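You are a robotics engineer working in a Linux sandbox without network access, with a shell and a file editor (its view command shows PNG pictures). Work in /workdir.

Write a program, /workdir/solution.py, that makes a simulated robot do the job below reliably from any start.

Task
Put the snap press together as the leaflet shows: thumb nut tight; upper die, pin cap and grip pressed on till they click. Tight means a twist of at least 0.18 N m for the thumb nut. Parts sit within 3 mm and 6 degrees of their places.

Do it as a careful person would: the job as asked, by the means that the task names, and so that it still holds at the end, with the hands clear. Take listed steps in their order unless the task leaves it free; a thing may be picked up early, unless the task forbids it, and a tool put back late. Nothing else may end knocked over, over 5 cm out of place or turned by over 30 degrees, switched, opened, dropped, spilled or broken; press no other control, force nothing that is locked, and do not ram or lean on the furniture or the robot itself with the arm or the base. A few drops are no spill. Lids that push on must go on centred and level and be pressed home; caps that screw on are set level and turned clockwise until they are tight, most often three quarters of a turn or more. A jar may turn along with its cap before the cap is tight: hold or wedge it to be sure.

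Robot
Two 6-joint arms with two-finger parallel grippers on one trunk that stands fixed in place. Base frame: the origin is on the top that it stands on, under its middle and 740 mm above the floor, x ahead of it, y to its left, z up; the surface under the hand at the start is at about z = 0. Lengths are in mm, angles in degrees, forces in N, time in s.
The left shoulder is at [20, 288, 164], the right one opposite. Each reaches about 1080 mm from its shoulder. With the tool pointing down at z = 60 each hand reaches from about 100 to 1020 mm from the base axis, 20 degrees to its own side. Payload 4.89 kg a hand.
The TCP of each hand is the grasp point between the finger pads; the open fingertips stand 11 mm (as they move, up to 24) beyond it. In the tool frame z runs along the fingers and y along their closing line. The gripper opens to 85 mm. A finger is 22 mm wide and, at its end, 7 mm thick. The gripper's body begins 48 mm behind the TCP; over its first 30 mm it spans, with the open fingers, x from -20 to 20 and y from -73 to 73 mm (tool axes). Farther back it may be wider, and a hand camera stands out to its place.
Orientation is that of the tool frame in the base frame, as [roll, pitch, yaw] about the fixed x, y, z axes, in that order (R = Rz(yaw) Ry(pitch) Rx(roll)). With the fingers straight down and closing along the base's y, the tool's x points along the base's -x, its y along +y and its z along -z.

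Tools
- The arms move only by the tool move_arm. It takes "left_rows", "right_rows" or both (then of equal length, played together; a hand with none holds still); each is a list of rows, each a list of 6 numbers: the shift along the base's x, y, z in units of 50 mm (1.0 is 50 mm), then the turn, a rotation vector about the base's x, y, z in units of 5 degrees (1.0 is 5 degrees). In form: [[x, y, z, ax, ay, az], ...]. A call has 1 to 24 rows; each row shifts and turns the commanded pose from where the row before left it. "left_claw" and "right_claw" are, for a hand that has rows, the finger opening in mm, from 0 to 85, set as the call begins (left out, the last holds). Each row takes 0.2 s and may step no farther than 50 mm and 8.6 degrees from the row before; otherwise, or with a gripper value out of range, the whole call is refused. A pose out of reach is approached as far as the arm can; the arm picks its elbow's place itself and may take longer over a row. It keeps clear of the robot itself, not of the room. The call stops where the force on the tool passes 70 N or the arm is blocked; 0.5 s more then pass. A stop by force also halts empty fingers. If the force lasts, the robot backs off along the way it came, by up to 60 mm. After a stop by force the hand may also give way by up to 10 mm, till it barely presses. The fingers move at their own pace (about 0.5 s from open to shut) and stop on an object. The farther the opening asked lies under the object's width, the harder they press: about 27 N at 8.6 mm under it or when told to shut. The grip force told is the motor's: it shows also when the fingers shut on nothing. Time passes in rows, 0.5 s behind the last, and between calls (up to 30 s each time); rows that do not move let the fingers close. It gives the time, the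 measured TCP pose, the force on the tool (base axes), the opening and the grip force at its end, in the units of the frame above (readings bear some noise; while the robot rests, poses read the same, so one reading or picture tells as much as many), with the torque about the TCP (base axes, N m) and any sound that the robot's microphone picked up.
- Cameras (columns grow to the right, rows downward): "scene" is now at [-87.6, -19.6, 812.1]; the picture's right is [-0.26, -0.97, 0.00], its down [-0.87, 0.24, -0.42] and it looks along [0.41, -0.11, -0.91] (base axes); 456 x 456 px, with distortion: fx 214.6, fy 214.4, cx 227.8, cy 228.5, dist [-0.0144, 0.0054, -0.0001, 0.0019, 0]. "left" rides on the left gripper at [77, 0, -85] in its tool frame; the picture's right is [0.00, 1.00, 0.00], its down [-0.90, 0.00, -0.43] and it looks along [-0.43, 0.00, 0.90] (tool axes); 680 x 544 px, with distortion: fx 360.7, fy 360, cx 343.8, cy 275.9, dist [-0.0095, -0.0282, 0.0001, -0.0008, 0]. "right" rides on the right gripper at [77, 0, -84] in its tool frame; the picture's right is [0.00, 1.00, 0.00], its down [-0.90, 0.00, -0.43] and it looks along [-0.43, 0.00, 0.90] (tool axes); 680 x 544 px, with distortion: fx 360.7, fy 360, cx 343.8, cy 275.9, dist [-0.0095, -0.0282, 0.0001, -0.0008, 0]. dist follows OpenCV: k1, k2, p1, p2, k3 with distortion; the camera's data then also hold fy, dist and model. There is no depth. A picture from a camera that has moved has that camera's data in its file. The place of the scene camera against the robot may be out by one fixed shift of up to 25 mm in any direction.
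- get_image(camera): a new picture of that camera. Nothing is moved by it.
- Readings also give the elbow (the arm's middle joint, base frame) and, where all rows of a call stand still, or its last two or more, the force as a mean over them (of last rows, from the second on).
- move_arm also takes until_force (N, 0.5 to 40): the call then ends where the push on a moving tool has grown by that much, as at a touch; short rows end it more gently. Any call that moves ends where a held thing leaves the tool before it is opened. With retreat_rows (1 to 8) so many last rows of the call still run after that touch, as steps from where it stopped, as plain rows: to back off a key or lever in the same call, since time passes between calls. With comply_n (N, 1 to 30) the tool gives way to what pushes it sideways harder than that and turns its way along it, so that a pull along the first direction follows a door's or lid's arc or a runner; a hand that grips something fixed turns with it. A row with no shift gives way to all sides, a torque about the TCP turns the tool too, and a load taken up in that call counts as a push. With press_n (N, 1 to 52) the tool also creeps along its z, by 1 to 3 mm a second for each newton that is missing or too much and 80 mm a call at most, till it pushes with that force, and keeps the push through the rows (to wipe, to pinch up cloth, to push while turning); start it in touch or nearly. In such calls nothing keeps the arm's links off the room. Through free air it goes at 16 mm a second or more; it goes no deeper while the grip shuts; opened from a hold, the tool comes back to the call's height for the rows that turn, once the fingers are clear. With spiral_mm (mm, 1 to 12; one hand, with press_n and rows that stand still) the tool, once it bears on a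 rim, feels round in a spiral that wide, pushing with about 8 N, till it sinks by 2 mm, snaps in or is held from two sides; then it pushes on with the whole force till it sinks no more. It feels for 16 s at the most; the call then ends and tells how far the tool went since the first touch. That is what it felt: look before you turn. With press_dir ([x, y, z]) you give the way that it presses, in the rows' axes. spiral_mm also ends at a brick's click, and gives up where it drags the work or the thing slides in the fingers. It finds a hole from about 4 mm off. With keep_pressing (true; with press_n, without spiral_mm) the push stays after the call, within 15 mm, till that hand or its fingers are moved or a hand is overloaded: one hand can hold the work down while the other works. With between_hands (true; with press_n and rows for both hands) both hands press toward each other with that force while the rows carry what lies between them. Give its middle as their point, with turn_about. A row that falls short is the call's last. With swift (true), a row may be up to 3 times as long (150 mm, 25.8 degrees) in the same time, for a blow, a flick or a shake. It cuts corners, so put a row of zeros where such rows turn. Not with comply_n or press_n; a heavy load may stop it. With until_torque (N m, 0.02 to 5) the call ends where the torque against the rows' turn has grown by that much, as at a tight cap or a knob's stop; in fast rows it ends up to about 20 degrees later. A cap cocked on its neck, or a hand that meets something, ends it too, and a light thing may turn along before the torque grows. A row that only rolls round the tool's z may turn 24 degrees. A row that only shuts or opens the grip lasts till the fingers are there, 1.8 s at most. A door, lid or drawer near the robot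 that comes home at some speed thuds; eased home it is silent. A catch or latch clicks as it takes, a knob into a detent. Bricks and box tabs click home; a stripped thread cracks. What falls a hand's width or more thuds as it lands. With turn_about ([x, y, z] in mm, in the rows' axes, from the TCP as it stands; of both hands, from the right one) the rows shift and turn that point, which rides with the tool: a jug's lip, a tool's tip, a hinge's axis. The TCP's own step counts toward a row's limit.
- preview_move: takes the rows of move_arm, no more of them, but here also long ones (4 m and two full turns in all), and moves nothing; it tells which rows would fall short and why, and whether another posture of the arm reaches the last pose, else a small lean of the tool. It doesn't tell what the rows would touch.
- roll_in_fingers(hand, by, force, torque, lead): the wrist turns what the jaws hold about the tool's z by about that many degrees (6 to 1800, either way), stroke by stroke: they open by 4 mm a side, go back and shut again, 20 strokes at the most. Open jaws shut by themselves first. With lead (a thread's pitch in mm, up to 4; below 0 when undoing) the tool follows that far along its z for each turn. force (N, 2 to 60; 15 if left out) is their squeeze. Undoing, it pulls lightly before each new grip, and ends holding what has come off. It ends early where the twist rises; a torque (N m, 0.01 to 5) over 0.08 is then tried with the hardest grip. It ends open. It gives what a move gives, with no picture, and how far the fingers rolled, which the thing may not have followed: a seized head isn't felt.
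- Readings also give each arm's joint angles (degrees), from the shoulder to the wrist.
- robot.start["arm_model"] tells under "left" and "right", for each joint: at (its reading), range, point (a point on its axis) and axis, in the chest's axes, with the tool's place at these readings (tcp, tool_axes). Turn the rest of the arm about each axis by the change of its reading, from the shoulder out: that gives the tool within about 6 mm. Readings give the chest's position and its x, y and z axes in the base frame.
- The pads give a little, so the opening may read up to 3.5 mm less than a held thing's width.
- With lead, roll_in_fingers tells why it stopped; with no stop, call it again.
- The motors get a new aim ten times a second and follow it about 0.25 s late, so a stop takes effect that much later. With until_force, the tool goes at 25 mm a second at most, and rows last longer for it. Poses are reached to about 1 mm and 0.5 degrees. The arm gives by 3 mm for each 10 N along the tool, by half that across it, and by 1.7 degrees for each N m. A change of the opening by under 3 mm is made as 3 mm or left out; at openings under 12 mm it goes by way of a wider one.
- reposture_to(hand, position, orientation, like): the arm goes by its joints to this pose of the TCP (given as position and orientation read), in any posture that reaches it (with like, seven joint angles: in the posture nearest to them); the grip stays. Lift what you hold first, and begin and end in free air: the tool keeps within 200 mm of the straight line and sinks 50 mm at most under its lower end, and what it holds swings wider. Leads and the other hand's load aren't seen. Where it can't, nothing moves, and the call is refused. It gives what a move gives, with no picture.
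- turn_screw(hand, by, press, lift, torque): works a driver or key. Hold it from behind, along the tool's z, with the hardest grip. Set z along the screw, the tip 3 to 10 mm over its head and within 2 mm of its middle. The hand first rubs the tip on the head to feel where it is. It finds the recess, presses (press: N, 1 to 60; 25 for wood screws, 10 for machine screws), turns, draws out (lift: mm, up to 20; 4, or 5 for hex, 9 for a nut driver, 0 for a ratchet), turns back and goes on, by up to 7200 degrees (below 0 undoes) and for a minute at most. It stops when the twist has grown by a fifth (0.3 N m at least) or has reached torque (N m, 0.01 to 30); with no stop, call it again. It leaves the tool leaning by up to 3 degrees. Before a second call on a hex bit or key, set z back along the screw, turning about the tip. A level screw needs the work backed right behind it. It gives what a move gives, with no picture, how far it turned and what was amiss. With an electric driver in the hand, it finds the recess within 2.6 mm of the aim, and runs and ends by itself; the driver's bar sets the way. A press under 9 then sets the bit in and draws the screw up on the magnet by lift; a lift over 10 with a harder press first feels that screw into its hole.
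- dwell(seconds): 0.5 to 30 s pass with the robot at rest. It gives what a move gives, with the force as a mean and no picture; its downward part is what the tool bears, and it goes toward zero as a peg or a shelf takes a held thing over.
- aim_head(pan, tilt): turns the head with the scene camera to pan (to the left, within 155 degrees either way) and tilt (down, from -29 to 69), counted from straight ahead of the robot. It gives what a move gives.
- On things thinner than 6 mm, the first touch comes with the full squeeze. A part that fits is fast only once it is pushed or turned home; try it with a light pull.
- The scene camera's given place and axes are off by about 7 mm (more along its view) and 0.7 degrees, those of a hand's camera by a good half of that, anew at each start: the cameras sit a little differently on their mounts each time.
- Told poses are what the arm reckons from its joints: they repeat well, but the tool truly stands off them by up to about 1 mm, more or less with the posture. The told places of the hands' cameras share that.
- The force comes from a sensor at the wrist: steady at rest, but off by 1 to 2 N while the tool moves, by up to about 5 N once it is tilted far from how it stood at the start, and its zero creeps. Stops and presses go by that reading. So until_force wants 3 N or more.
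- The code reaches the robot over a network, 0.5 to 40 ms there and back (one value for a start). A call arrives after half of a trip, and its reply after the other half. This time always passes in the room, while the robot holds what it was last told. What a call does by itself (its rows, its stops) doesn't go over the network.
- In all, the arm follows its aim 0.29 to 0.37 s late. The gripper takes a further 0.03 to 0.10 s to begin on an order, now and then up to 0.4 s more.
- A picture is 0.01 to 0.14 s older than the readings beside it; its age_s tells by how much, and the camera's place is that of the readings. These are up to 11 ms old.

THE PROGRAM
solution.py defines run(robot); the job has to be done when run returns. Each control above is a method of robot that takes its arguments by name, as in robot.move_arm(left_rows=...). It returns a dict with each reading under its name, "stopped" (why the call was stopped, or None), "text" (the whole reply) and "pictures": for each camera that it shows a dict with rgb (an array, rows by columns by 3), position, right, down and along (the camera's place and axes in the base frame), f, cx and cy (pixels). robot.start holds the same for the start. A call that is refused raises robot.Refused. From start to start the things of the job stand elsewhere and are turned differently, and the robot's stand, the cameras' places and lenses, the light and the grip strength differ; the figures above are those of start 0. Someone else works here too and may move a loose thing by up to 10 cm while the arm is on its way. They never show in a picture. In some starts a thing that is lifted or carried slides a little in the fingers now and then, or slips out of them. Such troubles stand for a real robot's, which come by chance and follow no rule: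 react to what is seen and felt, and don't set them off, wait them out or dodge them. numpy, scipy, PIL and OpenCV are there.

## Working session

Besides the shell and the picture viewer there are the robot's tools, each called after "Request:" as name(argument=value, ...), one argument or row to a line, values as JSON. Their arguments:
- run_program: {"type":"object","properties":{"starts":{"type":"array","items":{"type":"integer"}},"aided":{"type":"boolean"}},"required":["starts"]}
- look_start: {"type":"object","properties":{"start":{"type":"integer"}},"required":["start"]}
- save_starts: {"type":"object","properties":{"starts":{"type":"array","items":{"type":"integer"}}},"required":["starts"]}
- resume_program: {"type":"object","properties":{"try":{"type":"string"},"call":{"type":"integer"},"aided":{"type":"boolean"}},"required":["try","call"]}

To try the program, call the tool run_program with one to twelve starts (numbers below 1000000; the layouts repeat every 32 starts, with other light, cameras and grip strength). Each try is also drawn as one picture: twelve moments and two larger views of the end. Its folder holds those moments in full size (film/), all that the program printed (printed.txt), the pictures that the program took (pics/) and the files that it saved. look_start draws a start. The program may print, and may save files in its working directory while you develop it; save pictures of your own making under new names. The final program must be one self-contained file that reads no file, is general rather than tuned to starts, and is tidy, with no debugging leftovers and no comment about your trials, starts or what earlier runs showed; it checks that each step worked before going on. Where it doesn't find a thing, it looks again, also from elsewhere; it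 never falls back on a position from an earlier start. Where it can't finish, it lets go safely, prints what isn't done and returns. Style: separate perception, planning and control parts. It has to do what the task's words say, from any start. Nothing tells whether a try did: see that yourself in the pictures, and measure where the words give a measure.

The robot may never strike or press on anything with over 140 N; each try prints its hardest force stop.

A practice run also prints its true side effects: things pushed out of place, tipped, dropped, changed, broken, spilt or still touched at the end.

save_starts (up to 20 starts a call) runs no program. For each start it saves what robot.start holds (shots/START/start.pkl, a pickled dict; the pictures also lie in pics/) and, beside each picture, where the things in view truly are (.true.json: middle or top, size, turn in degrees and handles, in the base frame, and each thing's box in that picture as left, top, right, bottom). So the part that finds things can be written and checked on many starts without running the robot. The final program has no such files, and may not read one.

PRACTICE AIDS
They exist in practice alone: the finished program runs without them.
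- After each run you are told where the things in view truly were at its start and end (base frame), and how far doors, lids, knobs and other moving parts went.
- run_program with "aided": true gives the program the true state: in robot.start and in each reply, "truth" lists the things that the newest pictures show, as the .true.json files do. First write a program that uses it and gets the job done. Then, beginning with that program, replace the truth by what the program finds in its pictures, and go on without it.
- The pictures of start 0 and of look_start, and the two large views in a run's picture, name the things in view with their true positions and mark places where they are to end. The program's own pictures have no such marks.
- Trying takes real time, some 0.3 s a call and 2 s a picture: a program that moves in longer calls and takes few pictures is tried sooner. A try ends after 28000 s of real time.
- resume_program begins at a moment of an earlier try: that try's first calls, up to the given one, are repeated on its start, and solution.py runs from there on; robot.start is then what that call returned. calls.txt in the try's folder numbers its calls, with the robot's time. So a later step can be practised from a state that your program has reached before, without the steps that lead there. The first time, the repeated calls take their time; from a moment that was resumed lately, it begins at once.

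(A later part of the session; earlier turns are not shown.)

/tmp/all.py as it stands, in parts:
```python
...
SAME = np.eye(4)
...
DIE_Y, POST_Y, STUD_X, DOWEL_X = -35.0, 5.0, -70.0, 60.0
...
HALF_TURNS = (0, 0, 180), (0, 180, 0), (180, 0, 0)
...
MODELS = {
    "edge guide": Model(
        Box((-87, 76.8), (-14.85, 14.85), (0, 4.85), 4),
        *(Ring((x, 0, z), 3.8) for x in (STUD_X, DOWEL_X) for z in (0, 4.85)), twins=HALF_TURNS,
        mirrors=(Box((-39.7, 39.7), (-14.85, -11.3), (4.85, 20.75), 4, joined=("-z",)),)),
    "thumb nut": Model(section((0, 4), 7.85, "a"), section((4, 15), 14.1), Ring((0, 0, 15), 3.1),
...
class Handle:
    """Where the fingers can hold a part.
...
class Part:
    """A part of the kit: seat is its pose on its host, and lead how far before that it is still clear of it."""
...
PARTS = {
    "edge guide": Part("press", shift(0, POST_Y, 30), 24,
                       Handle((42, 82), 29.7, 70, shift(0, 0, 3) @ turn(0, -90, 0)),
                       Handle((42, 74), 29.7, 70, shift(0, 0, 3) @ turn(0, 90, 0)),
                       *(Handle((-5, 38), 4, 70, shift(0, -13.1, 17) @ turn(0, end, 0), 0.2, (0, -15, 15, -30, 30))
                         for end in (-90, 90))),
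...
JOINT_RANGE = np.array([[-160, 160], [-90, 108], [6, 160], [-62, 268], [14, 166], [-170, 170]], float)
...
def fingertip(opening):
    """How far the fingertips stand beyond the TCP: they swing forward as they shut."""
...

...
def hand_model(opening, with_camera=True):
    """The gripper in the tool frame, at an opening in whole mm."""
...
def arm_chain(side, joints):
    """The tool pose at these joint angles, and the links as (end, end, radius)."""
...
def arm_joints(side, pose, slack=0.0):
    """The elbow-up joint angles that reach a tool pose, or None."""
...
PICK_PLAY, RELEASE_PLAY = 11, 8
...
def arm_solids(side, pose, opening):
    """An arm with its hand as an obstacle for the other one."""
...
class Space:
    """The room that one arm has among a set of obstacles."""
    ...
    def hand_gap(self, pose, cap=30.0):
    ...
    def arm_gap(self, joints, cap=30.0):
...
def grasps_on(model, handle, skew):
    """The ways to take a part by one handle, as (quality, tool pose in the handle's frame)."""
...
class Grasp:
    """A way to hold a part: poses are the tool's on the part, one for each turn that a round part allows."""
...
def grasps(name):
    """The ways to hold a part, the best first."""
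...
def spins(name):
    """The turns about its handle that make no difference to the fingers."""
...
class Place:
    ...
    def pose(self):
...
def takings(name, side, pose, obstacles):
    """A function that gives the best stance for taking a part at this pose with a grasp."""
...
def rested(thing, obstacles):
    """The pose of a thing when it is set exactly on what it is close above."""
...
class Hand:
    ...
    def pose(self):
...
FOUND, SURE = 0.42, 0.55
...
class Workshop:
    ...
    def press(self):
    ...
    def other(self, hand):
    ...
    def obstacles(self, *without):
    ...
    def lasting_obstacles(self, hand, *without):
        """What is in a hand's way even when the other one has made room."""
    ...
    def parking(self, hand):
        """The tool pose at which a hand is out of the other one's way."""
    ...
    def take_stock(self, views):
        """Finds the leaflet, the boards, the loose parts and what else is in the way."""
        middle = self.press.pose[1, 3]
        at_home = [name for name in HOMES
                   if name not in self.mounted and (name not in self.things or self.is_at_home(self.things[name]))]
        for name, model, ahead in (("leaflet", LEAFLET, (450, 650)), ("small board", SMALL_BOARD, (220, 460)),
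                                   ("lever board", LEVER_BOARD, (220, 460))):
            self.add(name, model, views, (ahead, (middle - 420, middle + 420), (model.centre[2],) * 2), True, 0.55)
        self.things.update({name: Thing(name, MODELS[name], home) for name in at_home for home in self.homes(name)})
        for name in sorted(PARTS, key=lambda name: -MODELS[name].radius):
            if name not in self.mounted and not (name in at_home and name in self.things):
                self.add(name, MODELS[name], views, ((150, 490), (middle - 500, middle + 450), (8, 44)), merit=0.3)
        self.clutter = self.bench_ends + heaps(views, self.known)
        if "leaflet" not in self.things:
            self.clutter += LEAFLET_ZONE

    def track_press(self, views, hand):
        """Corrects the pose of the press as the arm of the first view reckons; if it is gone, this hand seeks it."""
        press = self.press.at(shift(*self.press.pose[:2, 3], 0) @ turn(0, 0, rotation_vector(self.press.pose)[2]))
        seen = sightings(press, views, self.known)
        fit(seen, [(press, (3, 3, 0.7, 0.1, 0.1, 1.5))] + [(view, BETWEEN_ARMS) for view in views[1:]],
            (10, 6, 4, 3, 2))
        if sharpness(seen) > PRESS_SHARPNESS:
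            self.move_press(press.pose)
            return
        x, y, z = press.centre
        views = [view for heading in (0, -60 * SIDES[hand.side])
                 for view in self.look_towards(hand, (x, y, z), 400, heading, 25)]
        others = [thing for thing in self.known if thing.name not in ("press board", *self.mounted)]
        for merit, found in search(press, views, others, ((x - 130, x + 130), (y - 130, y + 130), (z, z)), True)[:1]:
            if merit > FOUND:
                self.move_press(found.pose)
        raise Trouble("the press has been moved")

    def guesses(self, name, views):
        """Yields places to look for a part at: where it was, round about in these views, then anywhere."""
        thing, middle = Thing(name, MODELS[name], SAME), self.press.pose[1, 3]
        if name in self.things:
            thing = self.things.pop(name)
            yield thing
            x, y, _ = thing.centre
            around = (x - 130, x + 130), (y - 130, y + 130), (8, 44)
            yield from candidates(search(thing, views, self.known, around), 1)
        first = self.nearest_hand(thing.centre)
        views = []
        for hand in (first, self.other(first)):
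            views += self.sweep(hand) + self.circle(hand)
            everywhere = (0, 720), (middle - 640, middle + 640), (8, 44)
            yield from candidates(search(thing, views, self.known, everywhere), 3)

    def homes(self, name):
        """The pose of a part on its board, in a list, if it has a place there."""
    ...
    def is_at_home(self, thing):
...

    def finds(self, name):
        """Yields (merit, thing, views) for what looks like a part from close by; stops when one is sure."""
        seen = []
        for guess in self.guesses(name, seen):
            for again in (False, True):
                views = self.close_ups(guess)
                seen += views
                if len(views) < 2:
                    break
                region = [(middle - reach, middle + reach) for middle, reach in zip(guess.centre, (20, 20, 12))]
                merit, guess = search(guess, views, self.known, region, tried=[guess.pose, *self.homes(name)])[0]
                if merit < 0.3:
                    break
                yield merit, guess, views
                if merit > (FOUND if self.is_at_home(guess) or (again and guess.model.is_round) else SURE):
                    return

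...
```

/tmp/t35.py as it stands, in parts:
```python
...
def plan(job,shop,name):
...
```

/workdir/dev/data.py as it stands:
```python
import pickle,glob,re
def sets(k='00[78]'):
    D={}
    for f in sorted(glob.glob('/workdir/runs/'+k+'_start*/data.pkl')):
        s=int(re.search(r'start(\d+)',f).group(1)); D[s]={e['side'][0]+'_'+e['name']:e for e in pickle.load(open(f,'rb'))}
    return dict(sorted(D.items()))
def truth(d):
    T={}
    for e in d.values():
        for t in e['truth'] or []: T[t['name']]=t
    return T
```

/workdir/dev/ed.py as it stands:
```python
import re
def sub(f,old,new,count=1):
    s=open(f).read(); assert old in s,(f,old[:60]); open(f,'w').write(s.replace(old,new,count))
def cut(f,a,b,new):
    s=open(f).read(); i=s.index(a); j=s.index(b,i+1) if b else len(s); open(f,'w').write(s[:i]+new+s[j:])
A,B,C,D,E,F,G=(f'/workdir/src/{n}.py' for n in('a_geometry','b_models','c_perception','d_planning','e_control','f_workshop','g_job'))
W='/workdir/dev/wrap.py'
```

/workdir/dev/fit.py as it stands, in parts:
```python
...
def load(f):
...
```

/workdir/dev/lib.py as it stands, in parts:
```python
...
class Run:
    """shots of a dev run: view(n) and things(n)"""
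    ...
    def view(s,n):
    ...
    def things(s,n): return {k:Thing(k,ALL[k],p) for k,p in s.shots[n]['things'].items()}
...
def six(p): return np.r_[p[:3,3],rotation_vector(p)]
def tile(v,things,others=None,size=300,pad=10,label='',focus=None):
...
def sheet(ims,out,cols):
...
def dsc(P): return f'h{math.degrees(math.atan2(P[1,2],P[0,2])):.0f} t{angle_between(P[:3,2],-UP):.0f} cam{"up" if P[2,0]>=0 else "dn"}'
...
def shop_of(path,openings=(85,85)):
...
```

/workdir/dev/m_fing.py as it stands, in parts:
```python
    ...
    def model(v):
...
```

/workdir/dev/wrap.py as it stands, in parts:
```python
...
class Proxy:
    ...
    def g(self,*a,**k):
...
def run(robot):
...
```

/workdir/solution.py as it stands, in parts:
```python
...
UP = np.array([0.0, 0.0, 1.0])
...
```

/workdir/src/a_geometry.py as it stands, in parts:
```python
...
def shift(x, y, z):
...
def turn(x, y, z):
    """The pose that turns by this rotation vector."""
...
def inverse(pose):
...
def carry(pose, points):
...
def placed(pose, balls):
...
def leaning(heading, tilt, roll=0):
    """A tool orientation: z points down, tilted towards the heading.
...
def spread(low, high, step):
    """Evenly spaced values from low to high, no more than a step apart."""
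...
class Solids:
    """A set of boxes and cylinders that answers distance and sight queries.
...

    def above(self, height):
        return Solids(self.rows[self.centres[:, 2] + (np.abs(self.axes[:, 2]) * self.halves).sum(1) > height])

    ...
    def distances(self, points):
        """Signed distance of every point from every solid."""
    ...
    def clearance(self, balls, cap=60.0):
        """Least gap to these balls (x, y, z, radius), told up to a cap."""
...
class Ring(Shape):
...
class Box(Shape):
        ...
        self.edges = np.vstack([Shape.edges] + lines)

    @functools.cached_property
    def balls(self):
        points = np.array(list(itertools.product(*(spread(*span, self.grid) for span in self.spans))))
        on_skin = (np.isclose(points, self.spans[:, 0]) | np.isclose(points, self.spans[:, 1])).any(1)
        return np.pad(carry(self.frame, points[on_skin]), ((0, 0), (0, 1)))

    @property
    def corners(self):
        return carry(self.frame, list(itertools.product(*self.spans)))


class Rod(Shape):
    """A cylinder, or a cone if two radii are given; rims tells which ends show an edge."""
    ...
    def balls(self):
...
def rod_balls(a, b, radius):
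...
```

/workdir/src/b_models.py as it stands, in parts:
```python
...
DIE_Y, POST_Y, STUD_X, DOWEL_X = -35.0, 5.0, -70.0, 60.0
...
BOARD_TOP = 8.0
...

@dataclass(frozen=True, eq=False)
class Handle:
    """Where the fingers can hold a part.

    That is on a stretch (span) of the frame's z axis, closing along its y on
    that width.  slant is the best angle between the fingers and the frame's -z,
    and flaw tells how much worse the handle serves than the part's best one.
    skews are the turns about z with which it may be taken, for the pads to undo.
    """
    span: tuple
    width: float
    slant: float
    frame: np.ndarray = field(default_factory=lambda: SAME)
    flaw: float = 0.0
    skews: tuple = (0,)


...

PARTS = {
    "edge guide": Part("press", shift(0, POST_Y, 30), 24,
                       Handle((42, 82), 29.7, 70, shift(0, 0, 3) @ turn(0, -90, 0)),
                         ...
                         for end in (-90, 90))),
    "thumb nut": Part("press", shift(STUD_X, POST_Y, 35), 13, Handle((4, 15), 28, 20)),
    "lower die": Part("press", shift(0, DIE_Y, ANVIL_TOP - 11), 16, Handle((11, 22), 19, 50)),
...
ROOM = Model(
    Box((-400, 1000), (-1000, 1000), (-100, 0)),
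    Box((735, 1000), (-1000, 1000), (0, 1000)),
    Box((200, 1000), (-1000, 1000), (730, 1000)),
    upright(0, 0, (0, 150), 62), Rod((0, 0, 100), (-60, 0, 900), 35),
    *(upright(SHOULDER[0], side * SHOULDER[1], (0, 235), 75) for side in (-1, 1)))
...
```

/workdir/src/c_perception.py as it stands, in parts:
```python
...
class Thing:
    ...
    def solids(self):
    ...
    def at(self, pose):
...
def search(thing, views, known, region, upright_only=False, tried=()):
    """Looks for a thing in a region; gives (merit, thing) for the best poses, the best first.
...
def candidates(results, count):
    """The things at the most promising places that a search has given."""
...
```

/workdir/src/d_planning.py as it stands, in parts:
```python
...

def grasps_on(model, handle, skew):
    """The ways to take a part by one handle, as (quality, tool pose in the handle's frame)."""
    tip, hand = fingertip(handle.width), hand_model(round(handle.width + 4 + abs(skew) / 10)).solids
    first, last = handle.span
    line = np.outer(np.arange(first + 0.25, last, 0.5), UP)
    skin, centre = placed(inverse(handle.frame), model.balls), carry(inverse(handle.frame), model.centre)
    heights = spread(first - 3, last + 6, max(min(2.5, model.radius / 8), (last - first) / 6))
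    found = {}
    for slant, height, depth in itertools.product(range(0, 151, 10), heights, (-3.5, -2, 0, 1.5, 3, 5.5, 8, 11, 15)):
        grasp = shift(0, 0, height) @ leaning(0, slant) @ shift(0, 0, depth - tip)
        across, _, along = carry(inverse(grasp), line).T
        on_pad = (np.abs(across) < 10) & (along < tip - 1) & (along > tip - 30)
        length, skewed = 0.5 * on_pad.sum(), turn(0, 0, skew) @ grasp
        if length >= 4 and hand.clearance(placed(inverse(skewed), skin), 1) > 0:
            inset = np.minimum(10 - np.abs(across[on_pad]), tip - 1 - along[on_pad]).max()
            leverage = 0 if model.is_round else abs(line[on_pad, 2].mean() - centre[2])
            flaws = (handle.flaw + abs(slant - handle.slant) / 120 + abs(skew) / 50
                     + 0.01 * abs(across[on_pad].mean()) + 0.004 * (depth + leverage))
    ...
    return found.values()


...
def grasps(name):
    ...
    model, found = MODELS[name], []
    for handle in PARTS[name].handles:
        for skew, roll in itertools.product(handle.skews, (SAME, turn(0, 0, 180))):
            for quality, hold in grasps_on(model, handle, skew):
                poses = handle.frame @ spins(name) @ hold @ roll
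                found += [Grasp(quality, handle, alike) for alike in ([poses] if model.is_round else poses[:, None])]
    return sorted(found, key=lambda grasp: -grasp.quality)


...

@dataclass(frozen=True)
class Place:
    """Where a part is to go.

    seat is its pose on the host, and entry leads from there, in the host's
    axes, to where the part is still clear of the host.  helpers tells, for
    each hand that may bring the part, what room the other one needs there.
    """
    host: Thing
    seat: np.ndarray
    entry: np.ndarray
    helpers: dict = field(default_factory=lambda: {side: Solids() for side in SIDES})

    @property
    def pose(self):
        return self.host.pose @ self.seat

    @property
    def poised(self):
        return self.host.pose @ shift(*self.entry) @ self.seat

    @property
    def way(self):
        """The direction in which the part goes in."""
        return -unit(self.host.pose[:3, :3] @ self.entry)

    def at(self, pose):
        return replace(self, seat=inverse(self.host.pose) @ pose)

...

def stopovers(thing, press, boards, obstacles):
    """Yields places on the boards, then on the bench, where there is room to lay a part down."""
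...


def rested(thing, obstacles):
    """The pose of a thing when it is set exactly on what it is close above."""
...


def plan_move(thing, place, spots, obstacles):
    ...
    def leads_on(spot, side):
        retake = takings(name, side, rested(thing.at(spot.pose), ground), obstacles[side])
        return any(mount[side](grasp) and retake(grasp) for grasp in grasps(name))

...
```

```bash
cd /workdir && cat > /tmp/e2.py <<'E'
exec(open('/workdir/dev/ed.py').read())
sub(B,'*(Ring((x, 0, z), 3.8) for x in (STUD_X, DOWEL_X) for z in (0, 4.85)), twins=HALF_TURNS,','*(Ring((x, 0, z), 3.8, step=1.2) for x in (STUD_X, DOWEL_X) for z in (0, 4.85)), twins=HALF_TURNS,')
sub(F,'''        for name in sorted(PARTS, key=lambda name: -MODELS[name].radius):
''','''        for name in sorted(PARTS, key=lambda name: (MODELS[name].colour == "wire", -MODELS[name].radius)):
''')
sub(F,'''    @property
    def bench_ends(self):''','''    @property
    def loose(self):
        return [thing for thing in self.known if thing.name in PARTS and thing.name not in self.mounted]

    @property
    def bench_ends(self):''')
sub(F,'''            yield from candidates(search(thing, views, self.known, everywhere), 3)
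''','''            certain = [other for other in self.known if other not in self.loose or self.is_at_home(other)]
            yield from candidates(search(thing, views, certain, everywhere), 3)
''')
sub(F,'''    def finds(self, name):''','''    def rivals(self, thing):
        """The other loose parts that are believed to be where this one is."""
        return [other for other in self.loose if np.linalg.norm(other.centre - thing.centre) < 12]

    def finds(self, name):''')
sub(F,'''                merit, guess = search(guess, views, self.known, region, tried=[guess.pose, *self.homes(name)])[0]
''','''                known = [other for other in self.known if other not in self.rivals(guess)]
                merit, guess = search(guess, views, known, region, tried=[guess.pose, *self.homes(name)])[0]
''')
sub(F,'''            if merit > FOUND:
                self.things[name] = thing
                return views
''','''            if merit > FOUND:
                for rival in self.rivals(thing):
                    del self.things[rival.name]
                self.things[name] = thing
                self.clutter = self.clutter.without(thing.balls, 15)
                return views
''')
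sub(A,'''    def above(self, height):''','''    def without(self, balls, reach):
        """The solids that don't come within reach of these balls."""
        return Solids(self.rows[self.distances(balls[:, :3]).min(1) > reach])

    def above(self, height):''')
E
python3 /tmp/e2.py; cat > /tmp/t43.py <<'E'
exec(open('/workdir/dev/lib.py').read())
R=Run('038_start0'); print(sorted(R.shots))
job,shop=shop_of(R.dir+'/state47.pkl'); g=shop.things['edge guide']
ims=[tile(R.view(n),[g,shop.things['lever board']],size=560,pad=60,focus=g,label=str(n)) for n in sorted(R.shots) if 41<=n<=47]
sheet(ims[:3],'/tmp/o.png',3)
for side,h in shop.hands.items():
    ob=shop.lasting_obstacles(h,g); take=takings('edge guide',side,rested(g,ob),ob); k=0
    for gr in grasps('edge guide'):
        if take(gr):
            p=gr.poses[0]; tip=carry(p,(0,0,fingertip(gr.handle.width)))
            print(side,f'q{gr.quality:.2f} w{gr.handle.width} tip{tip} z{p[:3,2]} score {take(gr)[0]:.2f}',dsc(g.pose@p)); k+=1
            if k>12: break
E
OMP_NUM_THREADS=1 python3 /tmp/t43.py
```

```text
[5, 8, 12, 16, 19, 22, 25, 29, 32, 35, 38, 41, 44, 47, 52, 55, 60, 63, 69, 73, 76, 79, 82, 86, 89, 92, 95, 98, 101, 104, 109, 112, 118, 122, 125, 128, 131, 135, 138, 141, 144, 147, 150, 153, 158, 161]
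right q-0.52 w4 tip[ 37.5 -13.1  17. ] z[ 0.64 -0.38 -0.66] score 0.81 h-82 t41 camup
right q-0.52 w4 tip[ 37.5 -13.1  17. ] z[ 0.64 -0.38 -0.66] score 0.79 h-82 t41 camdn
right q-0.77 w4 tip[ 36.21 -12.33  18.33] z[ 0.64 -0.38 -0.66] score 0.81 h-82 t41 camup
right q-0.77 w4 tip[ 36.21 -12.33  18.33] z[ 0.64 -0.38 -0.66] score 0.80 h-82 t41 camdn
right q-0.98 w4 tip[ 35.25 -11.76  19.32] z[ 0.64 -0.38 -0.66] score 0.81 h-82 t41 camup
right q-0.98 w4 tip[ 35.25 -11.76  19.32] z[ 0.64 -0.38 -0.66] score 0.80 h-82 t41 camdn
right q-1.01 w4 tip[ 41.75 -11.76  19.32] z[ 0.64 -0.38 -0.66] score 0.80 h-82 t41 camup
right q-1.01 w4 tip[ 41.75 -11.76  19.32] z[ 0.64 -0.38 -0.66] score 0.78 h-82 t41 camdn
```

View /tmp/o.png

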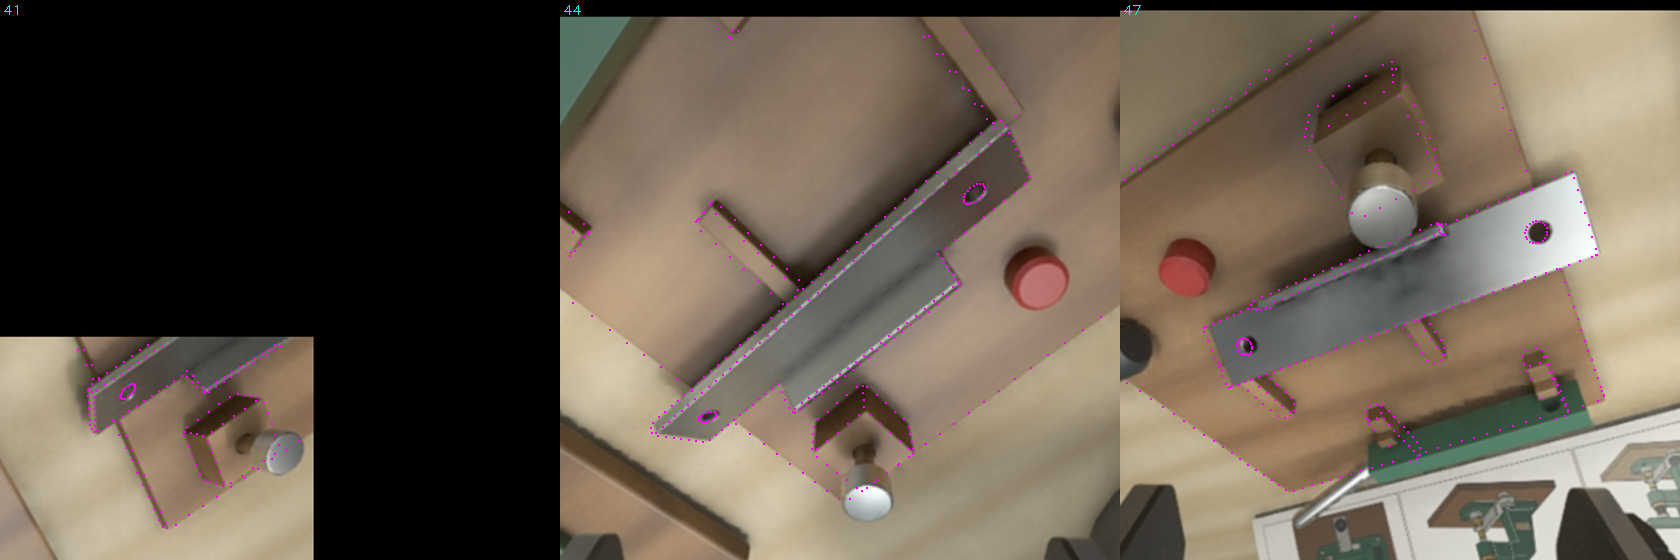

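```bash
cd /workdir && cat > /tmp/t44.py <<'E'
exec(open('/workdir/dev/lib.py').read())
job,shop=shop_of('/workdir/runs/038_start0/state47.pkl'); g=shop.things['edge guide']
print(six(g.pose), g.balls[:,2].min())
for n in ('pivot pin','pin cap','lever grip'): print(n,carry(inverse(g.pose),shop.things[n].centre))
h=shop.hands['right']; ob=shop.lasting_obstacles(h,g); P=rested(g,ob); print(six(P))
rows=[]
for gr in grasps('edge guide'):
    if gr.handle.width>5: continue
    p=gr.poses[0]; sp=Space('right',ob,4,PICK_PLAY); B=placed(P@p,sp.balls)
    gaps={t.name:t.solids.clearance(B) for t in shop.known if t is not g}; gaps['clutter']=shop.clutter.clearance(B); k=min(gaps,key=gaps.get)
    rows.append((gaps[k],gr.quality,k,carry(p,(0,0,fingertip(4))),p[:3,2],dsc(P@p),arm_joints('right',P@p) is not None))
for r in sorted([r for r in rows if r[1]>0.2],key=lambda r:-r[0])[:25]: print(f'gap {r[0]:.1f} q{r[1]:.2f}',*r[2:])
E
OMP_NUM_THREADS=1 python3 /tmp/t44.py
```

```text
[ 308.93 -363.41   19.05   29.79  -31.56  -88.82] 9.450275121815334
pivot pin [-32.06 -32.95  46.57]
pin cap [ 59.16 -37.21  24.45]
lever grip [140.45 -17.92  14.37]
[ 308.93 -363.41   17.59   29.79  -31.56  -88.82]
gap 7.6 q0.26 lever board [ 23.98 -14.58  14.44] [-0.17 -0.49 -0.85] h45 t13 camdn False
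gap 7.6 q0.26 lever board [ 23.98 -14.58  14.44] [-0.17 -0.49 -0.85] h45 t13 camup False
gap 7.6 q0.28 lever board [ 17.48 -14.58  14.44] [-0.17 -0.49 -0.85] h45 t13 camdn False
gap 7.6 q0.28 lever board [ 17.48 -14.58  14.44] [-0.17 -0.49 -0.85] h45 t13 camup False
gap 7.6 q0.31 lever board [ 10.98 -14.58  14.44] [-0.17 -0.49 -0.85] h45 t13 camdn False
gap 7.6 q0.31 lever board [ 10.98 -14.58  14.44] [-0.17 -0.49 -0.85] h45 t13 camup False
gap 7.6 q0.34 lever board [  4.48 -14.58  14.44] [-0.17 -0.49 -0.85] h45 t13 camdn False
gap 7.6 q0.34 lever board [  4.48 -14.58  14.44] [-0.17 -0.49 -0.85] h45 t13 camup False
gap 7.3 q0.25 lever board [ 24.5  -13.49  15.55] [-0.   -0.26 -0.97] h-3 t24 camup False
gap 7.3 q0.25 lever board [ 24.5  -13.49  15.55] [-0.   -0.26 -0.97] h-3 t24 camdn False
gap 7.2 q0.28 lever board [ 18.   -13.49  15.55] [-0.   -0.26 -0.97] h-3 t24 camup False
gap 7.2 q0.28 lever board [ 18.   -13.49  15.55] [-0.   -0.26 -0.97] h-3 t24 camdn False
gap 7.2 q0.30 lever board [ 11.5  -13.49  15.55] [-0.   -0.26 -0.97] h-3 t24 camup False
gap 7.2 q0.30 lever board [ 11.5  -13.49  15.55] [-0.   -0.26 -0.97] h-3 t24 camdn False
gap 7.2 q0.33 lever board [  5.   -13.49  15.55] [-0.   -0.26 -0.97] h-3 t24 camup False
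gap 7.2 q0.33 lever board [  5.   -13.49  15.55] [-0.   -0.26 -0.97] h-3 t24 camdn False
gap 7.0 q0.28 lever board [ 24.5  -15.85  12.24] [-0.   -0.5  -0.87] h-4 t9 camup False
gap 7.0 q0.28 lever board [ 24.5  -15.85  12.24] [-0.   -0.5  -0.87] h-4 t9 camdn False
gap 6.9 q0.30 lever board [ 18.   -15.85  12.24] [-0.   -0.5  -0.87] h-4 t9 camup False
gap 6.9 q0.30 lever board [ 18.   -15.85  12.24] [-0.   -0.5  -0.87] h-4 t9 camdn False
gap 6.9 q0.33 lever board [ 11.5  -15.85  12.24] [-0.   -0.5  -0.87] h-4 t9 camup False
gap 6.9 q0.33 lever board [ 11.5  -15.85  12.24] [-0.   -0.5  -0.87] h-4 t9 camdn False
gap 6.2 q0.36 lever board [  5.   -15.85  12.24] [-0.   -0.5  -0.87] h-4 t9 camup False
gap 6.2 q0.36 lever board [  5.   -15.85  12.24] [-0.   -0.5  -0.87] h-4 t9 camdn False
gap 6.0 q0.31 lever board [ 23.47 -14.51  14.56] [-0.34 -0.47 -0.81] h64 t22 camdn False
```

```bash
cd /workdir && cat >> /tmp/t44.py <<'E'
import pickle
print({k:v for k,v in pickle.load(open('/workdir/shots/0/start.pkl','rb'))['arm_model']['right'].items()} if 0 else [ (j['range']) for j in pickle.load(open('/workdir/shots/0/start.pkl','rb'))['arm_model']['right']['joints']])
h=shop.hands['left']; ob=shop.lasting_obstacles(h,g); k=0
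for gr in grasps('edge guide'):
    if gr.handle.width>5 or gr.quality<.25: continue
    p=gr.poses[0]; sp=Space('left',ob,4,PICK_PLAY)
    if sp.hand_gap(P@p)<3: continue
    j=arm_joints('left',P@p)
    if j is None: print('no ik',dsc(P@p)); continue
    _,links=arm_chain('left',j); o=arm_solids('right',shop.parking(shop.hands['right']),85)
    print(dsc(P@p),j,f'{sp.arm_gap(j):.0f}',[[round(s.clearance(rod_balls(*l))) for l in links] for s in (ROOM.solids,o,shop.press.solids,shop.clutter,shop.things['leaflet'].solids)])
    k+=1
    if k>10: break
E
OMP_NUM_THREADS=1 python3 /tmp/t44.py 2>&1 | tail -n +31 | cut -c1-250 | head -40
```

```text
Traceback (most recent call last):
  File "/tmp/t44.py", line 14, in <module>
    print({k:v for k,v in pickle.load(open('/workdir/shots/0/start.pkl','rb'))['arm_model']['right'].items()} if 0 else [ (j['range']) for j in pickle.load(open('/workdir/shots/0/start.pkl','rb'))['arm_model']['right']['joints']])
                                                                                                                                                ~~~~~~~~~~~~~~~~~~~~~~~~~~~~~~~~~~~~~~~~~~~~~~~~~~~~~~~~~~~~~~~~~~~~~~~~~~^^^^^^^^^^
KeyError: 'joints'
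```

```bash
cd /workdir && sed -i '14s/.*/am=pickle.load(open("\/workdir\/shots\/0\/start.pkl","rb"))["arm_model"]["right"]; print(str(am)[:1200])/' /tmp/t44.py; OMP_NUM_THREADS=1 python3 /tmp/t44.py 2>&1 | tail -n +31 | cut -c1-1250 | head -40
```

```text
{'at': [-10.55, 6.91, 0.0, 88.88, 95.84, 90.08, -10.58], 'range': [[-170.0, 170.0], [-95.0, 112.0], [0.0, 0.0], [2.0, 164.0], [-66.0, 273.0], [-170.0, 170.0], [-175.0, 175.0]], 'point': [[60.0, -420.0, 0.0], [85.3, -284.3, 0.0], [85.3, -284.3, 0.0], [111.5, -422.5, 422.0], [494.9, -493.9, 382.4], [518.2, -369.0, 382.4], [616.6, -387.5, 282.5]], 'axis': [[0.0, 0.0, 1.0], [0.1831, 0.9831, 0.0], [0.0, 0.0, 0.0], [0.1831, 0.9831, 0.0], [-0.1831, -0.9831, 0.0], [-0.9831, 0.1831, -0.0009], [0.0006, -0.0016, -1.0]], 'slides': [False, False, False, False, False, False, False], 'tcp': [616.6, -387.7, 140.5], 'tool_axes': [[-1.0, -0.0005, -0.0006], [-0.0005, 1.0, -0.0016], [0.0006, -0.0016, -1.0]]}
h64 t22 camdn [ 69.39  68.56  25.61  78.94 105.61 160.26] -30 [[-13, -11, 60, 53, 51, 60], [60, 60, 60, -15, -30, 53], [60, 60, 60, 60, 60, 60], [60, 60, 60, 60, 60, 60], [60, 60, 60, 60, 60, 60]]
h64 t22 camup [ 69.39  68.56  25.61  78.94 105.61 -19.74] -30 [[-13, -11, 60, 53, 51, 60], [60, 60, 60, -15, -30, 53], [60, 60, 60, 60, 60, 60], [60, 60, 60, 60, 60, 60], [60, 60, 60, 60, 60, 60]]
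h64 t22 camdn [ 69.56  70.72  21.24  76.68 105.57 160.43] -26 [[-16, -11, 60, 51, 50, 60], [60, 60, 60, -11, -26, 57], [60, 60, 60, 60, 60, 60], [60, 60, 60, 60, 60, 60], [60, 60, 60, 60, 60, 60]]
h64 t22 camup [ 69.56  70.72  21.24  76.68 105.57 -19.57] -26 [[-16, -11, 60, 51, 50, 60], [60, 60, 60, -11, -26, 57], [60, 60, 60, 60, 60, 60], [60, 60, 60, 60, 60, 60], [60, 60, 60, 60, 60, 60]]
h64 t22 camdn [ 69.72  73.44  15.71  73.82 105.53 160.59] -23 [[-19, -11, 60, 50, 49, 60], [60, 60, 60, -7, -23, 60], [60, 60, 60, 60, 60, 60], [60, 60, 60, 60, 60, 60], [60, 60, 60, 60, 60, 60]]
h64 t22 camup [ 69.72  73.44  15.71  73.82 105.53 -19.41] -23 [[-19, -11, 60, 50, 49, 60], [60, 60, 60, -7, -23, 60], [60, 60, 60, 60, 60, 60], [60, 60, 60, 60, 60, 60], [60, 60, 60, 60, 60, 60]]
h20 t26 camdn [ 72.79  59.13  48.71 106.34 115.74 162.47] -105 [[-32, -32, 60, 13, -3, 4], [60, 60, 21, -89, -105, 8], [60, 60, 60, 60, 60, 60], [60, 60, 60, 60, 60, 60], [60, 60, 60, 60, 60, 60]]
h20 t26 camdn [ 72.94  60.25  46.47 105.15 115.73 162.64] -102 [[-34, -34, 60, 8, -5, 4], [60, 60, 19, -84, -102, 13], [60, 60, 60, 60, 60, 60], [60, 60, 60, 60, 60, 60], [60, 60, 60, 60, 60, 60]]
h45 t13 camdn [ 68.31  58.3   46.76  99.68 102.14 156.86] -47 [[-4, -4, 60, 60, 60, 60], [60, 60, 60, -38, -47, 34], [60, 60, 60, 60, 60, 60], [60, 60, 60, 60, 60, 60], [60, 60, 60, 60, 60, 60]]
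h45 t13 camup [ 68.31  58.3   46.76  99.68 102.14 -23.14] -47 [[-4, -4, 60, 60, 60, 60], [60, 60, 60, -38, -47, 34], [60, 60, 60, 60, 60, 60], [60, 60, 60, 60, 60, 60], [60, 60, 60, 60, 60, 60]]
h45 t13 camdn [ 68.5   59.46  44.48  98.52 102.12 157.05] -46 [[-6, -6, 60, 60, 60, 60], [60, 60, 60, -36, -46, 38], [60, 60, 60, 60, 60, 60], [60, 60, 60, 60, 60, 60], [60, 60, 60, 60, 60, 60]]
```

```bash
cd /workdir && cat > /tmp/t45.py <<'E'
exec(open('/workdir/dev/lib.py').read())
job,shop=shop_of('/workdir/runs/038_start0/state47.pkl'); g=shop.things['edge guide']
h=shop.hands['right']; ob=shop.lasting_obstacles(h,g); P=rested(g,ob)
for lim in (160,163):
  JOINT_RANGE[2,1]=lim; rows=[]
  for name,hs in (('fence',[Handle((-38,38),4,90,shift(0,-13.1,17)@turn(0,90,0),0,(0,-15,15,-30,30,-40,40))]),('end',[Handle((42,82),29.7,70,shift(0,0,3)@turn(0,-90,0),0,(0,-15,15,-30,30))])):
    for hd in hs:
      sp=Space('right',ob,hd.width,PICK_PLAY); rows=[]
      for skew in hd.skews:
        for q,hold in grasps_on(g.model,hd,skew):
          for S in spins('edge guide'):
           for roll in (SAME,turn(0,0,180)):
            p=hd.frame@S@hold@roll
            if arm_joints('right',P@p) is None: continue
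            gap=sp.hand_gap(P@p,5)
            if gap>1.2: rows.append((q,gap,skew,carry(p,(0,0,fingertip(hd.width))),p[:3,2],dsc(P@p),round(sp.arm_gap(arm_joints('right',P@p))),arm_joints('right',P@p).round()))
      print(lim,name,len(rows))
      for r in sorted(rows,key=lambda r:-r[0])[:8]: print(f'  q{r[0]:.2f} gap {r[1]:.1f}',*r[2:])
E
OMP_NUM_THREADS=1 python3 /tmp/t45.py; grep -E "picked edge|gauge|slide" runs/038_start6/log.txt | head -4 | cut -c1-250; grep -n "edge guide" -r /workdir/shots/0/pics/000_right.true.json | head -2; python3 -c "
import json;d=json.load(open('/workdir/shots/0/pics/000_scene.true.json'));print([t for t in d if t['name']=='edge guide'])"
```

```text
160 fence 226
  q0.37 gap 3.6 -40 [ -5.09 -15.    14.74] [-0.17 -0.63 -0.75] h93 t10 camdn 8 [ -31.  -32.  159.  121.   82. -119.]
  q0.37 gap 3.6 -40 [ -5.09 -15.    14.74] [-0.17 -0.63 -0.75] h93 t10 camup 8 [-31. -32. 159. 121.  82.  61.]
  q0.36 gap 3.3 -40 [ -4.57 -15.03  14.7 ] [-0.   -0.64 -0.77] h-173 t1 camup 8 [ -19.  -28.  158.  129.   90. -106.]
  q0.36 gap 3.3 -40 [ -4.57 -15.03  14.7 ] [-0.   -0.64 -0.77] h-173 t1 camdn 8 [-19. -28. 158. 129.  90.  74.]
  q0.33 gap 5.0 -40 [  8.09 -15.    14.74] [ 0.17 -0.63 -0.75] h-99 t10 camup 11 [-10. -23. 157. 135. 100. -97.]
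  q0.33 gap 5.0 -40 [  8.09 -15.    14.74] [ 0.17 -0.63 -0.75] h-99 t10 camdn 11 [-10. -23. 157. 135. 100.  83.]
  q0.32 gap 5.0 -40 [  7.05 -15.    14.74] [-0.17 -0.63 -0.75] h93 t10 camdn 9 [ -34.  -33.  159.  120.   82. -122.]
  q0.32 gap 5.0 -40 [  7.05 -15.    14.74] [-0.17 -0.63 -0.75] h93 t10 camup 9 [-34. -33. 159. 120.  82.  58.]
160 end 147
  q0.62 gap 2.3 30 [-67.74  -2.58  -1.48] [ 0.34 -0.47 -0.81] h-70 t22 camup 30 [ 19.  -5. 152. 147. 112. -66.]
  q0.62 gap 2.3 30 [-73.01  -3.76  -3.51] [ 0.34 -0.47 -0.81] h-70 t22 camup 30 [ 20.  -4. 151. 147. 112. -65.]
  q0.56 gap 1.5 30 [-50.29  -2.71  -1.69] [ 0.17 -0.49 -0.85] h-52 t14 camdn 8 [  6. -14. 158. 151. 101.  99.]
  q0.56 gap 1.5 30 [-50.29  -2.71  -1.69] [ 0.17 -0.49 -0.85] h-52 t14 camup 8 [  6. -14. 158. 151. 101. -81.]
  q0.54 gap 1.5 30 [-56.42  -2.71  -1.69] [ 0.17 -0.49 -0.85] h-52 t14 camdn 12 [  7. -13. 157. 151. 102. 100.]
  q0.54 gap 1.5 30 [-56.42  -2.71  -1.69] [ 0.17 -0.49 -0.85] h-52 t14 camup 12 [  7. -13. 157. 151. 102. -80.]
  q0.53 gap 4.6 30 [-73.87  -2.58  -1.48] [ 0.34 -0.47 -0.81] h-70 t22 camup 30 [ 20.  -5. 151. 146. 112. -65.]
  q0.52 gap 1.9 30 [-62.54  -2.71  -1.69] [ 0.17 -0.49 -0.85] h-52 t14 camdn 17 [  9. -13. 157. 151. 102. 102.]
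163 fence 310
  q0.62 gap 3.6 -30 [ 17.83 -15.68  12.52] [-0.34 -0.47 -0.81] h64 t22 camdn -13 [ -59.  -49.  163.  101.   72. -150.]
  q0.62 gap 3.6 -30 [ 17.83 -15.68  12.52] [-0.34 -0.47 -0.81] h64 t22 camup -13 [-59. -49. 163. 101.  72.  30.]
  q0.49 gap 2.3 -30 [ 34.61 -15.48  12.88] [ 0.5  -0.43 -0.75] h-78 t31 camup -9 [  7. -10. 161. 154. 121. -79.]
  q0.49 gap 2.3 -30 [ 34.61 -15.48  12.88] [ 0.5  -0.43 -0.75] h-78 t31 camdn -9 [  7. -10. 161. 154. 121. 101.]
  q0.41 gap 5.0 -30 [  6.55 -14.51  14.56] [-0.34 -0.47 -0.81] h64 t22 camdn -25 [ -57.  -51.  163.  101.   71. -147.]
  q0.41 gap 5.0 -30 [  6.55 -14.51  14.56] [-0.34 -0.47 -0.81] h64 t22 camup -25 [-57. -51. 163. 101.  71.  33.]
  q0.37 gap 3.6 -40 [ -5.09 -15.    14.74] [-0.17 -0.63 -0.75] h93 t10 camdn 8 [ -31.  -32.  159.  121.   82. -119.]
  q0.37 gap 3.6 -40 [ -5.09 -15.    14.74] [-0.17 -0.63 -0.75] h93 t10 camup 8 [-31. -32. 159. 121.  82.  61.]
163 end 195
  q0.62 gap 2.3 30 [-67.74  -2.58  -1.48] [ 0.34 -0.47 -0.81] h-70 t22 camup 30 [ 19.  -5. 152. 147. 112. -66.]
  q0.62 gap 2.3 30 [-73.01  -3.76  -3.51] [ 0.34 -0.47 -0.81] h-70 t22 camup 30 [ 20.  -4. 151. 147. 112. -65.]
  q0.56 gap 1.5 30 [-50.29  -2.71  -1.69] [ 0.17 -0.49 -0.85] h-52 t14 camdn 8 [  6. -14. 158. 151. 101.  99.]
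  q0.56 gap 1.5 30 [-50.29  -2.71  -1.69] [ 0.17 -0.49 -0.85] h-52 t14 camup 8 [  6. -14. 158. 151. 101. -81.]
  q0.54 gap 1.5 30 [-56.42  -2.71  -1.69] [ 0.17 -0.49 -0.85] h-52 t14 camdn 12 [  7. -13. 157. 151. 102. 100.]
  q0.54 gap 1.5 30 [-56.42  -2.71  -1.69] [ 0.17 -0.49 -0.85] h-52 t14 camup 12 [  7. -13. 157. 151. 102. -80.]
  q0.53 gap 4.6 30 [-73.87  -2.58  -1.48] [ 0.34 -0.47 -0.81] h-70 t22 camup 30 [ 20.  -5. 151. 146. 112. -65.]
  q0.52 gap 1.9 30 [-62.54  -2.71  -1.69] [ 0.17 -0.49 -0.85] h-52 t14 camdn 17 [  9. -13. 157. 151. 102. 102.]
#59 t117   picked edge guide opening 29.9 cpu 1s
#59 t117 == state picked edge guide
#72 t146   gauge 0.57 h0 t30 camup views 3 d[-1.23 -1.15 -3.89] r[-1.32  0.92 -0.31] slack [0. 0. 0.] [-1.32 -0.16 -0.91] [ 1.57 -1.79  0.97] edge guide c[322.03 -60.85  98.37] ax[-0.02  0.02  1.  ] err[-1.97  2.15 -1.63] tilt 2 | host [0. 0. 0.]
#85 t176   gauge 0.62 h3 t29 camup views 3 d[ 1.04 -0.08  0.22] r[1.28 0.06 0.89] slack [0. 0. 0.] [-1.45 -1.1   0.03] [-1.81 -0.66  1.37] edge guide c[323.83 -12.89  65.21] ax[ 0.   -0.03  1.  ] err[-1.17  2.11 -0.79] tilt 3 | host [0. 0. 0.]
1:{"time_s": 0.0, "things": [{"name": "lower die", "centre": [405.0, 77.0, 31.0], "size": [19.0, 19.0, 23.0], "yaw": 91.0, "tilt": 0, "foot_top_z": [19.0, 42.0]}, {"name": "edge guide", "centre": [302.0, -357.0, 26.0], "size": [30.0, 164.0, 21.0], "yaw": 177.0, "tilt": 38, "foot_top_z": [8.0, 43.0]}, {"name": "guide bushing", "centre": [331.0, 201.0, 27.0], "size": [31.0, 29.0, 37.0], "yaw": -11.0, "tilt": 0, "foot_top_z": [8.0, 45.0]}, {"name": "return spring", "centre": [429.0, 17.0, 10.0], "size": [21.0, 20.0, 26.0], "yaw": 0.0, "tilt": 90, "foot_top_z": [-4.0, 25.0]}, {"name": "ram", "centre": [404.0, 167.0, 53.0], "size": [25.0, 25.0, 90.0], "yaw": 91.0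, "tilt": 180, "foot_top_z": [8.0, 98.0]}, {"name": "press lever", "centre": [410.0, -383.0, 40.0], "size": [69.0, 14.0, 172.0], "yaw": -90.0, "tilt": 65, "foot_top_z": [-28.0, 107.0]}, {"name": "pivot pin", "centre": [255.0, -328.0, 34.0], "size": [19.0, 19.0, 52.0], "yaw": 90.0, "tilt": 180, "foot_top_z": [8.0, 61.0]}, {"name": "thumb nut", "centre": [216.0, 120.0, 8.0], "size": [28.0, 27.0, 15.0], "yaw": 79.0, "tilt": 0, "foot_top_z": [0.0, 15.0]}, {"name": "press leaflet", "centre": [571.0, -357.0, 133.0], "size": [420.0, 193.0, 265.0], "yaw": -91.0, "tilt": 0, "foot_top_z": [0.0, 265.0], "box": [-31, 35, 716, 346]}, {"name": "small neck band", "centre": [500.0, 198.0, 2.0], "corners": [[468.0, 283.0, 1.0], [465.0, 118.0, 1.0], [534.0, 119.0, 2.0], [534.0, 283.0, 1.0]], "top_z": 3.0, "own_corners": [[465.0, 118.0, 1.0], [531.0, 118.0, 1.0], [534.0, 119.0, 2.0], [468.0, 118.0, 3.0]], "lies_open": 0.56}, {"name": "small parts board", "centre": [345.0, 121.0, 15.0], "size": [170.0, 190.0, 30.0], "yaw": -89.0, "tilt": 0, "foot_top_z": [0.0, 30.0]}, {"name": "lever board", "centre": [335.0, -398.0, 15.0], "size": [220.0, 220.0, 30.0], "yaw": -90.0, "tilt": 0, "foot_top_z": [0.0, 30.0], "box": [202, -30, 467, -16]}, {"name": "press frame", "centre": [330.0, -120.0, 98.0], "size": [220.0, 190.0, 196.0], "yaw": -90.0, "tilt": 0, "foot_top_z": [0.0, 196.0]}]}Traceback (most recent call last):
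  File "<string>", line 2, in <module>
    import json;d=json.load(open('/workdir/shots/0/pics/000_scene.true.json'));print([t for t in d if t['name']=='edge guide'])
                                                                                                      ~^^^^^^^^
TypeError: string indices must be integers, not 'str'
```

```bash
cd /workdir && cat > /tmp/e3.py <<'E'
exec(open('/workdir/dev/ed.py').read())
sub(B,'''    skews are the turns about z with which it may be taken, for the pads to undo.
''','''    The pads have to reach beyond the axis by depth.
''')
sub(B,'''    skews: tuple = (0,)
''','''    depth: float = 0.0
''')
cut(B,'''    "edge guide": Part(''','''    "thumb nut": Part(''','''    "edge guide": Part("press", shift(0, POST_Y, 30), 24, *guide_handles(-90, 82), *guide_handles(90, 74)),
''')
sub(B,'''PARTS = {
''','''def guide_handles(end, length):
    """Towards one end of the edge guide: by the plate's edges, by the fence, and cornerwise for when it leans."""
    axis = turn(0, end, 0)
    return (Handle((42, length), 29.7, 70, shift(0, 0, 3) @ axis),
            Handle((-5, 38), 4, 70, shift(0, -13.1, 17) @ axis, 0.2),
            *(Handle((42, length), 28.1, 70, shift(0, 0, 2.4) @ axis @ turn(0, 0, lean), 0.5, 5.5)
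              for lean in (-LEAN, LEAN)))


LEAN = 30

PARTS = {
''')
cut(D,'def grasps_on','@dataclass(frozen=True, eq=False)\nclass Grasp','''def grasps_on(model, handle):
    """The ways to take a part by one handle, as (quality, tool pose in the handle's frame)."""
    tip, hand = fingertip(handle.width), hand_model(round(handle.width + 4)).solids
    first, last = handle.span
    line = np.outer(np.arange(first + 0.25, last, 0.5), UP)
    skin, centre = placed(inverse(handle.frame), model.balls), carry(inverse(handle.frame), model.centre)
    heights = spread(first - 3, last + 6, max(min(2.5, model.radius / 8), (last - first) / 6))
    found = {}
    for slant, height, depth in itertools.product(range(0, 151, 10), heights, (-3.5, -2, 0, 1.5, 3, 5.5, 8, 11, 15)):
        grasp = shift(0, 0, height) @ leaning(0, slant) @ shift(0, 0, depth + handle.depth - tip)
        across, _, along = carry(inverse(grasp), line).T
        insets = np.minimum(10 - np.abs(across), tip - 1 - handle.depth - along)
        on_pad = (insets > 0) & (along > tip - 30 + handle.depth)
        length = 0.5 * on_pad.sum()
        if length >= 4 and hand.clearance(placed(inverse(grasp), skin), 1) > 0:
            leverage = 0 if model.is_round else abs(line[on_pad, 2].mean() - centre[2])
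            flaws = (handle.flaw + abs(slant - handle.slant) / 120 + 0.01 * abs(across[on_pad].mean())
                     + 0.004 * (depth + leverage))
            quality = min(length / min(last - first, 18), 1) + 0.6 * min(insets[on_pad].max() / 7, 1) - flaws
            found[slant, round(grasp[0, 3]), round(grasp[2, 3])] = quality, grasp
    return found.values()


''')
sub(D,'''        for skew, roll in itertools.product(handle.skews, (SAME, turn(0, 0, 180))):
            for quality, hold in grasps_on(model, handle, skew):
                poses = handle.frame @ spins(name) @ hold @ roll
                found += [Grasp(quality, handle, alike) for alike in ([poses] if model.is_round else poses[:, None])]
''','''        for (quality, hold), roll in itertools.product(grasps_on(model, handle), (SAME, turn(0, 0, 180))):
            poses = handle.frame @ spins(name) @ hold @ roll
            found += [Grasp(quality, handle, alike) for alike in ([poses] if model.is_round else poses[:, None])]
''')
cut(D,'def stopovers','def rested','''@dataclass(frozen=True)
class Stopover(Place):
    """A place to lay a part down at; rest is its pose when it has been let go and lies flat."""
    rest: np.ndarray = None


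def stopovers(thing, press, boards, obstacles):
    """Yields places on the boards, then on the bench, where there is room to lay a part down."""
    def lying(lean):
        part = thing.at(turn(0, 90, 0) if thing.model.is_round else turn(*lean * thing.model.length_axis))
        return shift(*-part.centre[:2], 1.5 - part.balls[:, 2].min()) @ part.pose

    areas = [(board, (-70, 70), ys, BOARD_TOP) for board in boards for ys in ((0, 60), (-60, 0))]
    areas += [(press, (-100, 120), (150 * side, 480 * side), 0) for side in (1, -1)]
    areas.sort(key=lambda area: np.linalg.norm(carry(area[0].pose, (0, np.mean(area[2]), 0)) - thing.centre))
    for host, xs, ys, level in sorted(areas, key=lambda area: area[0] is press):
        tall = obstacles.above(level + 2)
        spots = np.array(list(itertools.product(spread(*xs, 10), spread(*ys, 10), [level])))
        spot = spots[tall.distances(carry(host.pose, spots)).min(0).argmax()]
        for yaw in (90, 45, 135, 270, 315, 225, 0, 180):
            frame = shift(*spot) @ turn(0, 0, yaw)
            rest = host.pose @ frame @ lying(0)
            if tall.clearance(thing.at(rest).balls) > 8:
                for lean in (0,) if thing.model.is_round else (0, -LEAN, LEAN):
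                    yield Stopover(host, frame @ lying(lean), 8 * UP, rest=rest)


''')
sub(D,'rested(thing.at(spot.pose), ground)','rested(thing.at(spot.rest), ground)')
E
python3 /tmp/e3.py; cat > /tmp/t46.py <<'E'
exec(open('/tmp/t35.py').read().split("if __name__")[0])
t=time.time(); print(len(grasps('edge guide')),time.time()-t)
plan(*shop_of('/workdir/runs/038_start0/state47.pkl'),'edge guide')
job,shop=shop_of('/workdir/runs/038_start3/state40.pkl'); M=MODELS['edge guide']
shop.things['edge guide'].pose=shift(368.5,-246,15.6)@turn(0,0,266)@turn(-25,0,0)@shift(*-M.centre); print(shop.things['edge guide'].balls[:,2].min())
plan(job,shop,'edge guide')
plan(*shop_of('/workdir/runs/038_start4/state46.pkl'),'edge guide')
plan(*shop_of('/workdir/runs/038_start1/state40.pkl'),'edge guide')
E
OMP_NUM_THREADS=1 python3 /tmp/t46.py
```

```text
22380 5.887704133987427
edge guide [ 307.65 -358.23   20.92] ax[-0.63  0.03  0.78]: right w28.1 to press[ 420.6  -605.57    8.92] tip r5.7 h67.5 pick h-70 t22 camup set h-90 t20 camup 100s
7.126322429586737
edge guide [ 368.5 -246.    15.6] ax[ 0.42 -0.03  0.91]: right w4 to seat tip r7.6 h21.7 pick h135 t32 camup set h-180 t20 camup 6s
edge guide [ 334.89 -308.39   18.05] ax[-0.02 -0.16  0.99]: right w29.7 to seat tip r8.2 h51.4 pick h-100 t11 camdn set h-180 t20 camdn 0s
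edge guide [ 346.7  -309.44   19.39] ax[-0.01 -0.01  1.  ]: right w29.7 to seat tip r8.6 h68.1 pick h86 t11 camdn set h0 t10 camdn 1s
```

```bash
cd /workdir && cat > /tmp/t47.py <<'E'
exec(open('/tmp/t35.py').read().split("if __name__")[0])
grasps('edge guide')
import cProfile,pstats
a=shop_of('/workdir/runs/038_start0/state47.pkl')
cProfile.run("plan(*a,'edge guide')",'/tmp/p.prof')
pstats.Stats('/tmp/p.prof').sort_stats('cumtime').print_stats(22)
E
OMP_NUM_THREADS=1 python3 /tmp/t47.py | cut -c1-150 | grep -v '^$'
```

```text
edge guide [ 307.65 -358.23   20.92] ax[-0.63  0.03  0.78]: right w28.1 to press[ 420.6  -605.57    8.92] tip r5.7 h67.5 pick h-70 t22 camup set h-90 
Sat Dec 26 05:03:04 2026    /tmp/p.prof
         21435760 function calls (21435640 primitive calls) in 141.697 seconds
   Ordered by: cumulative time
   List reduced from 302 to 22 due to restriction <22>
   ncalls  tottime  percall  cumtime  percall filename:lineno(function)
        1    0.000    0.000  141.697  141.697 {built-in method builtins.exec}
        1    0.000    0.000  141.697  141.697 <string>:1(<module>)
        1    0.000    0.000  141.697  141.697 <string>:2(plan)
        1    0.010    0.010  141.694  141.694 /tmp/all.py:2067(next_move)
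        1    0.001    0.001  141.645  141.645 /tmp/all.py:1523(plan_move)
       19    1.062    0.056  140.230    7.381 /tmp/all.py:1477(best_grasp)
    44943    0.771    0.000  124.963    0.003 /tmp/all.py:1473(<lambda>)
    44943    2.492    0.000  104.694    0.002 /tmp/all.py:1454(plan_seat)
    91017    6.922    0.000   62.148    0.001 /tmp/all.py:1380(best_stance)
    89886    3.680    0.000   41.628    0.000 /tmp/all.py:91(between)
   124452   15.413    0.000   36.208    0.000 /tmp/all.py:163(distances)
    89886   10.607    0.000   31.224    0.000 /tmp/all.py:68(rotation_vector)
    62223    1.546    0.000   23.839    0.000 /tmp/all.py:141(near)
    44943    3.801    0.000   18.168    0.000 /tmp/all.py:1407(as_gripped)
   124452   10.520    0.000   17.691    0.000 /tmp/all.py:158(local)
    46074    0.407    0.000   15.198    0.000 /tmp/all.py:1468(<lambda>)
    10466    0.872    0.000   13.848    0.001 /tmp/all.py:171(clearance)
  1004413   11.699    0.000   11.699    0.000 {method 'reduce' of 'numpy.ufunc' objects}
     6353    0.075    0.000   11.568    0.002 /tmp/all.py:1201(hand_gap)
   135077    2.001    0.000    8.971    0.000 /tmp/all.py:37(turn)
     4060    0.363    0.000    7.442    0.002 /tmp/all.py:1204(arm_gap)
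```

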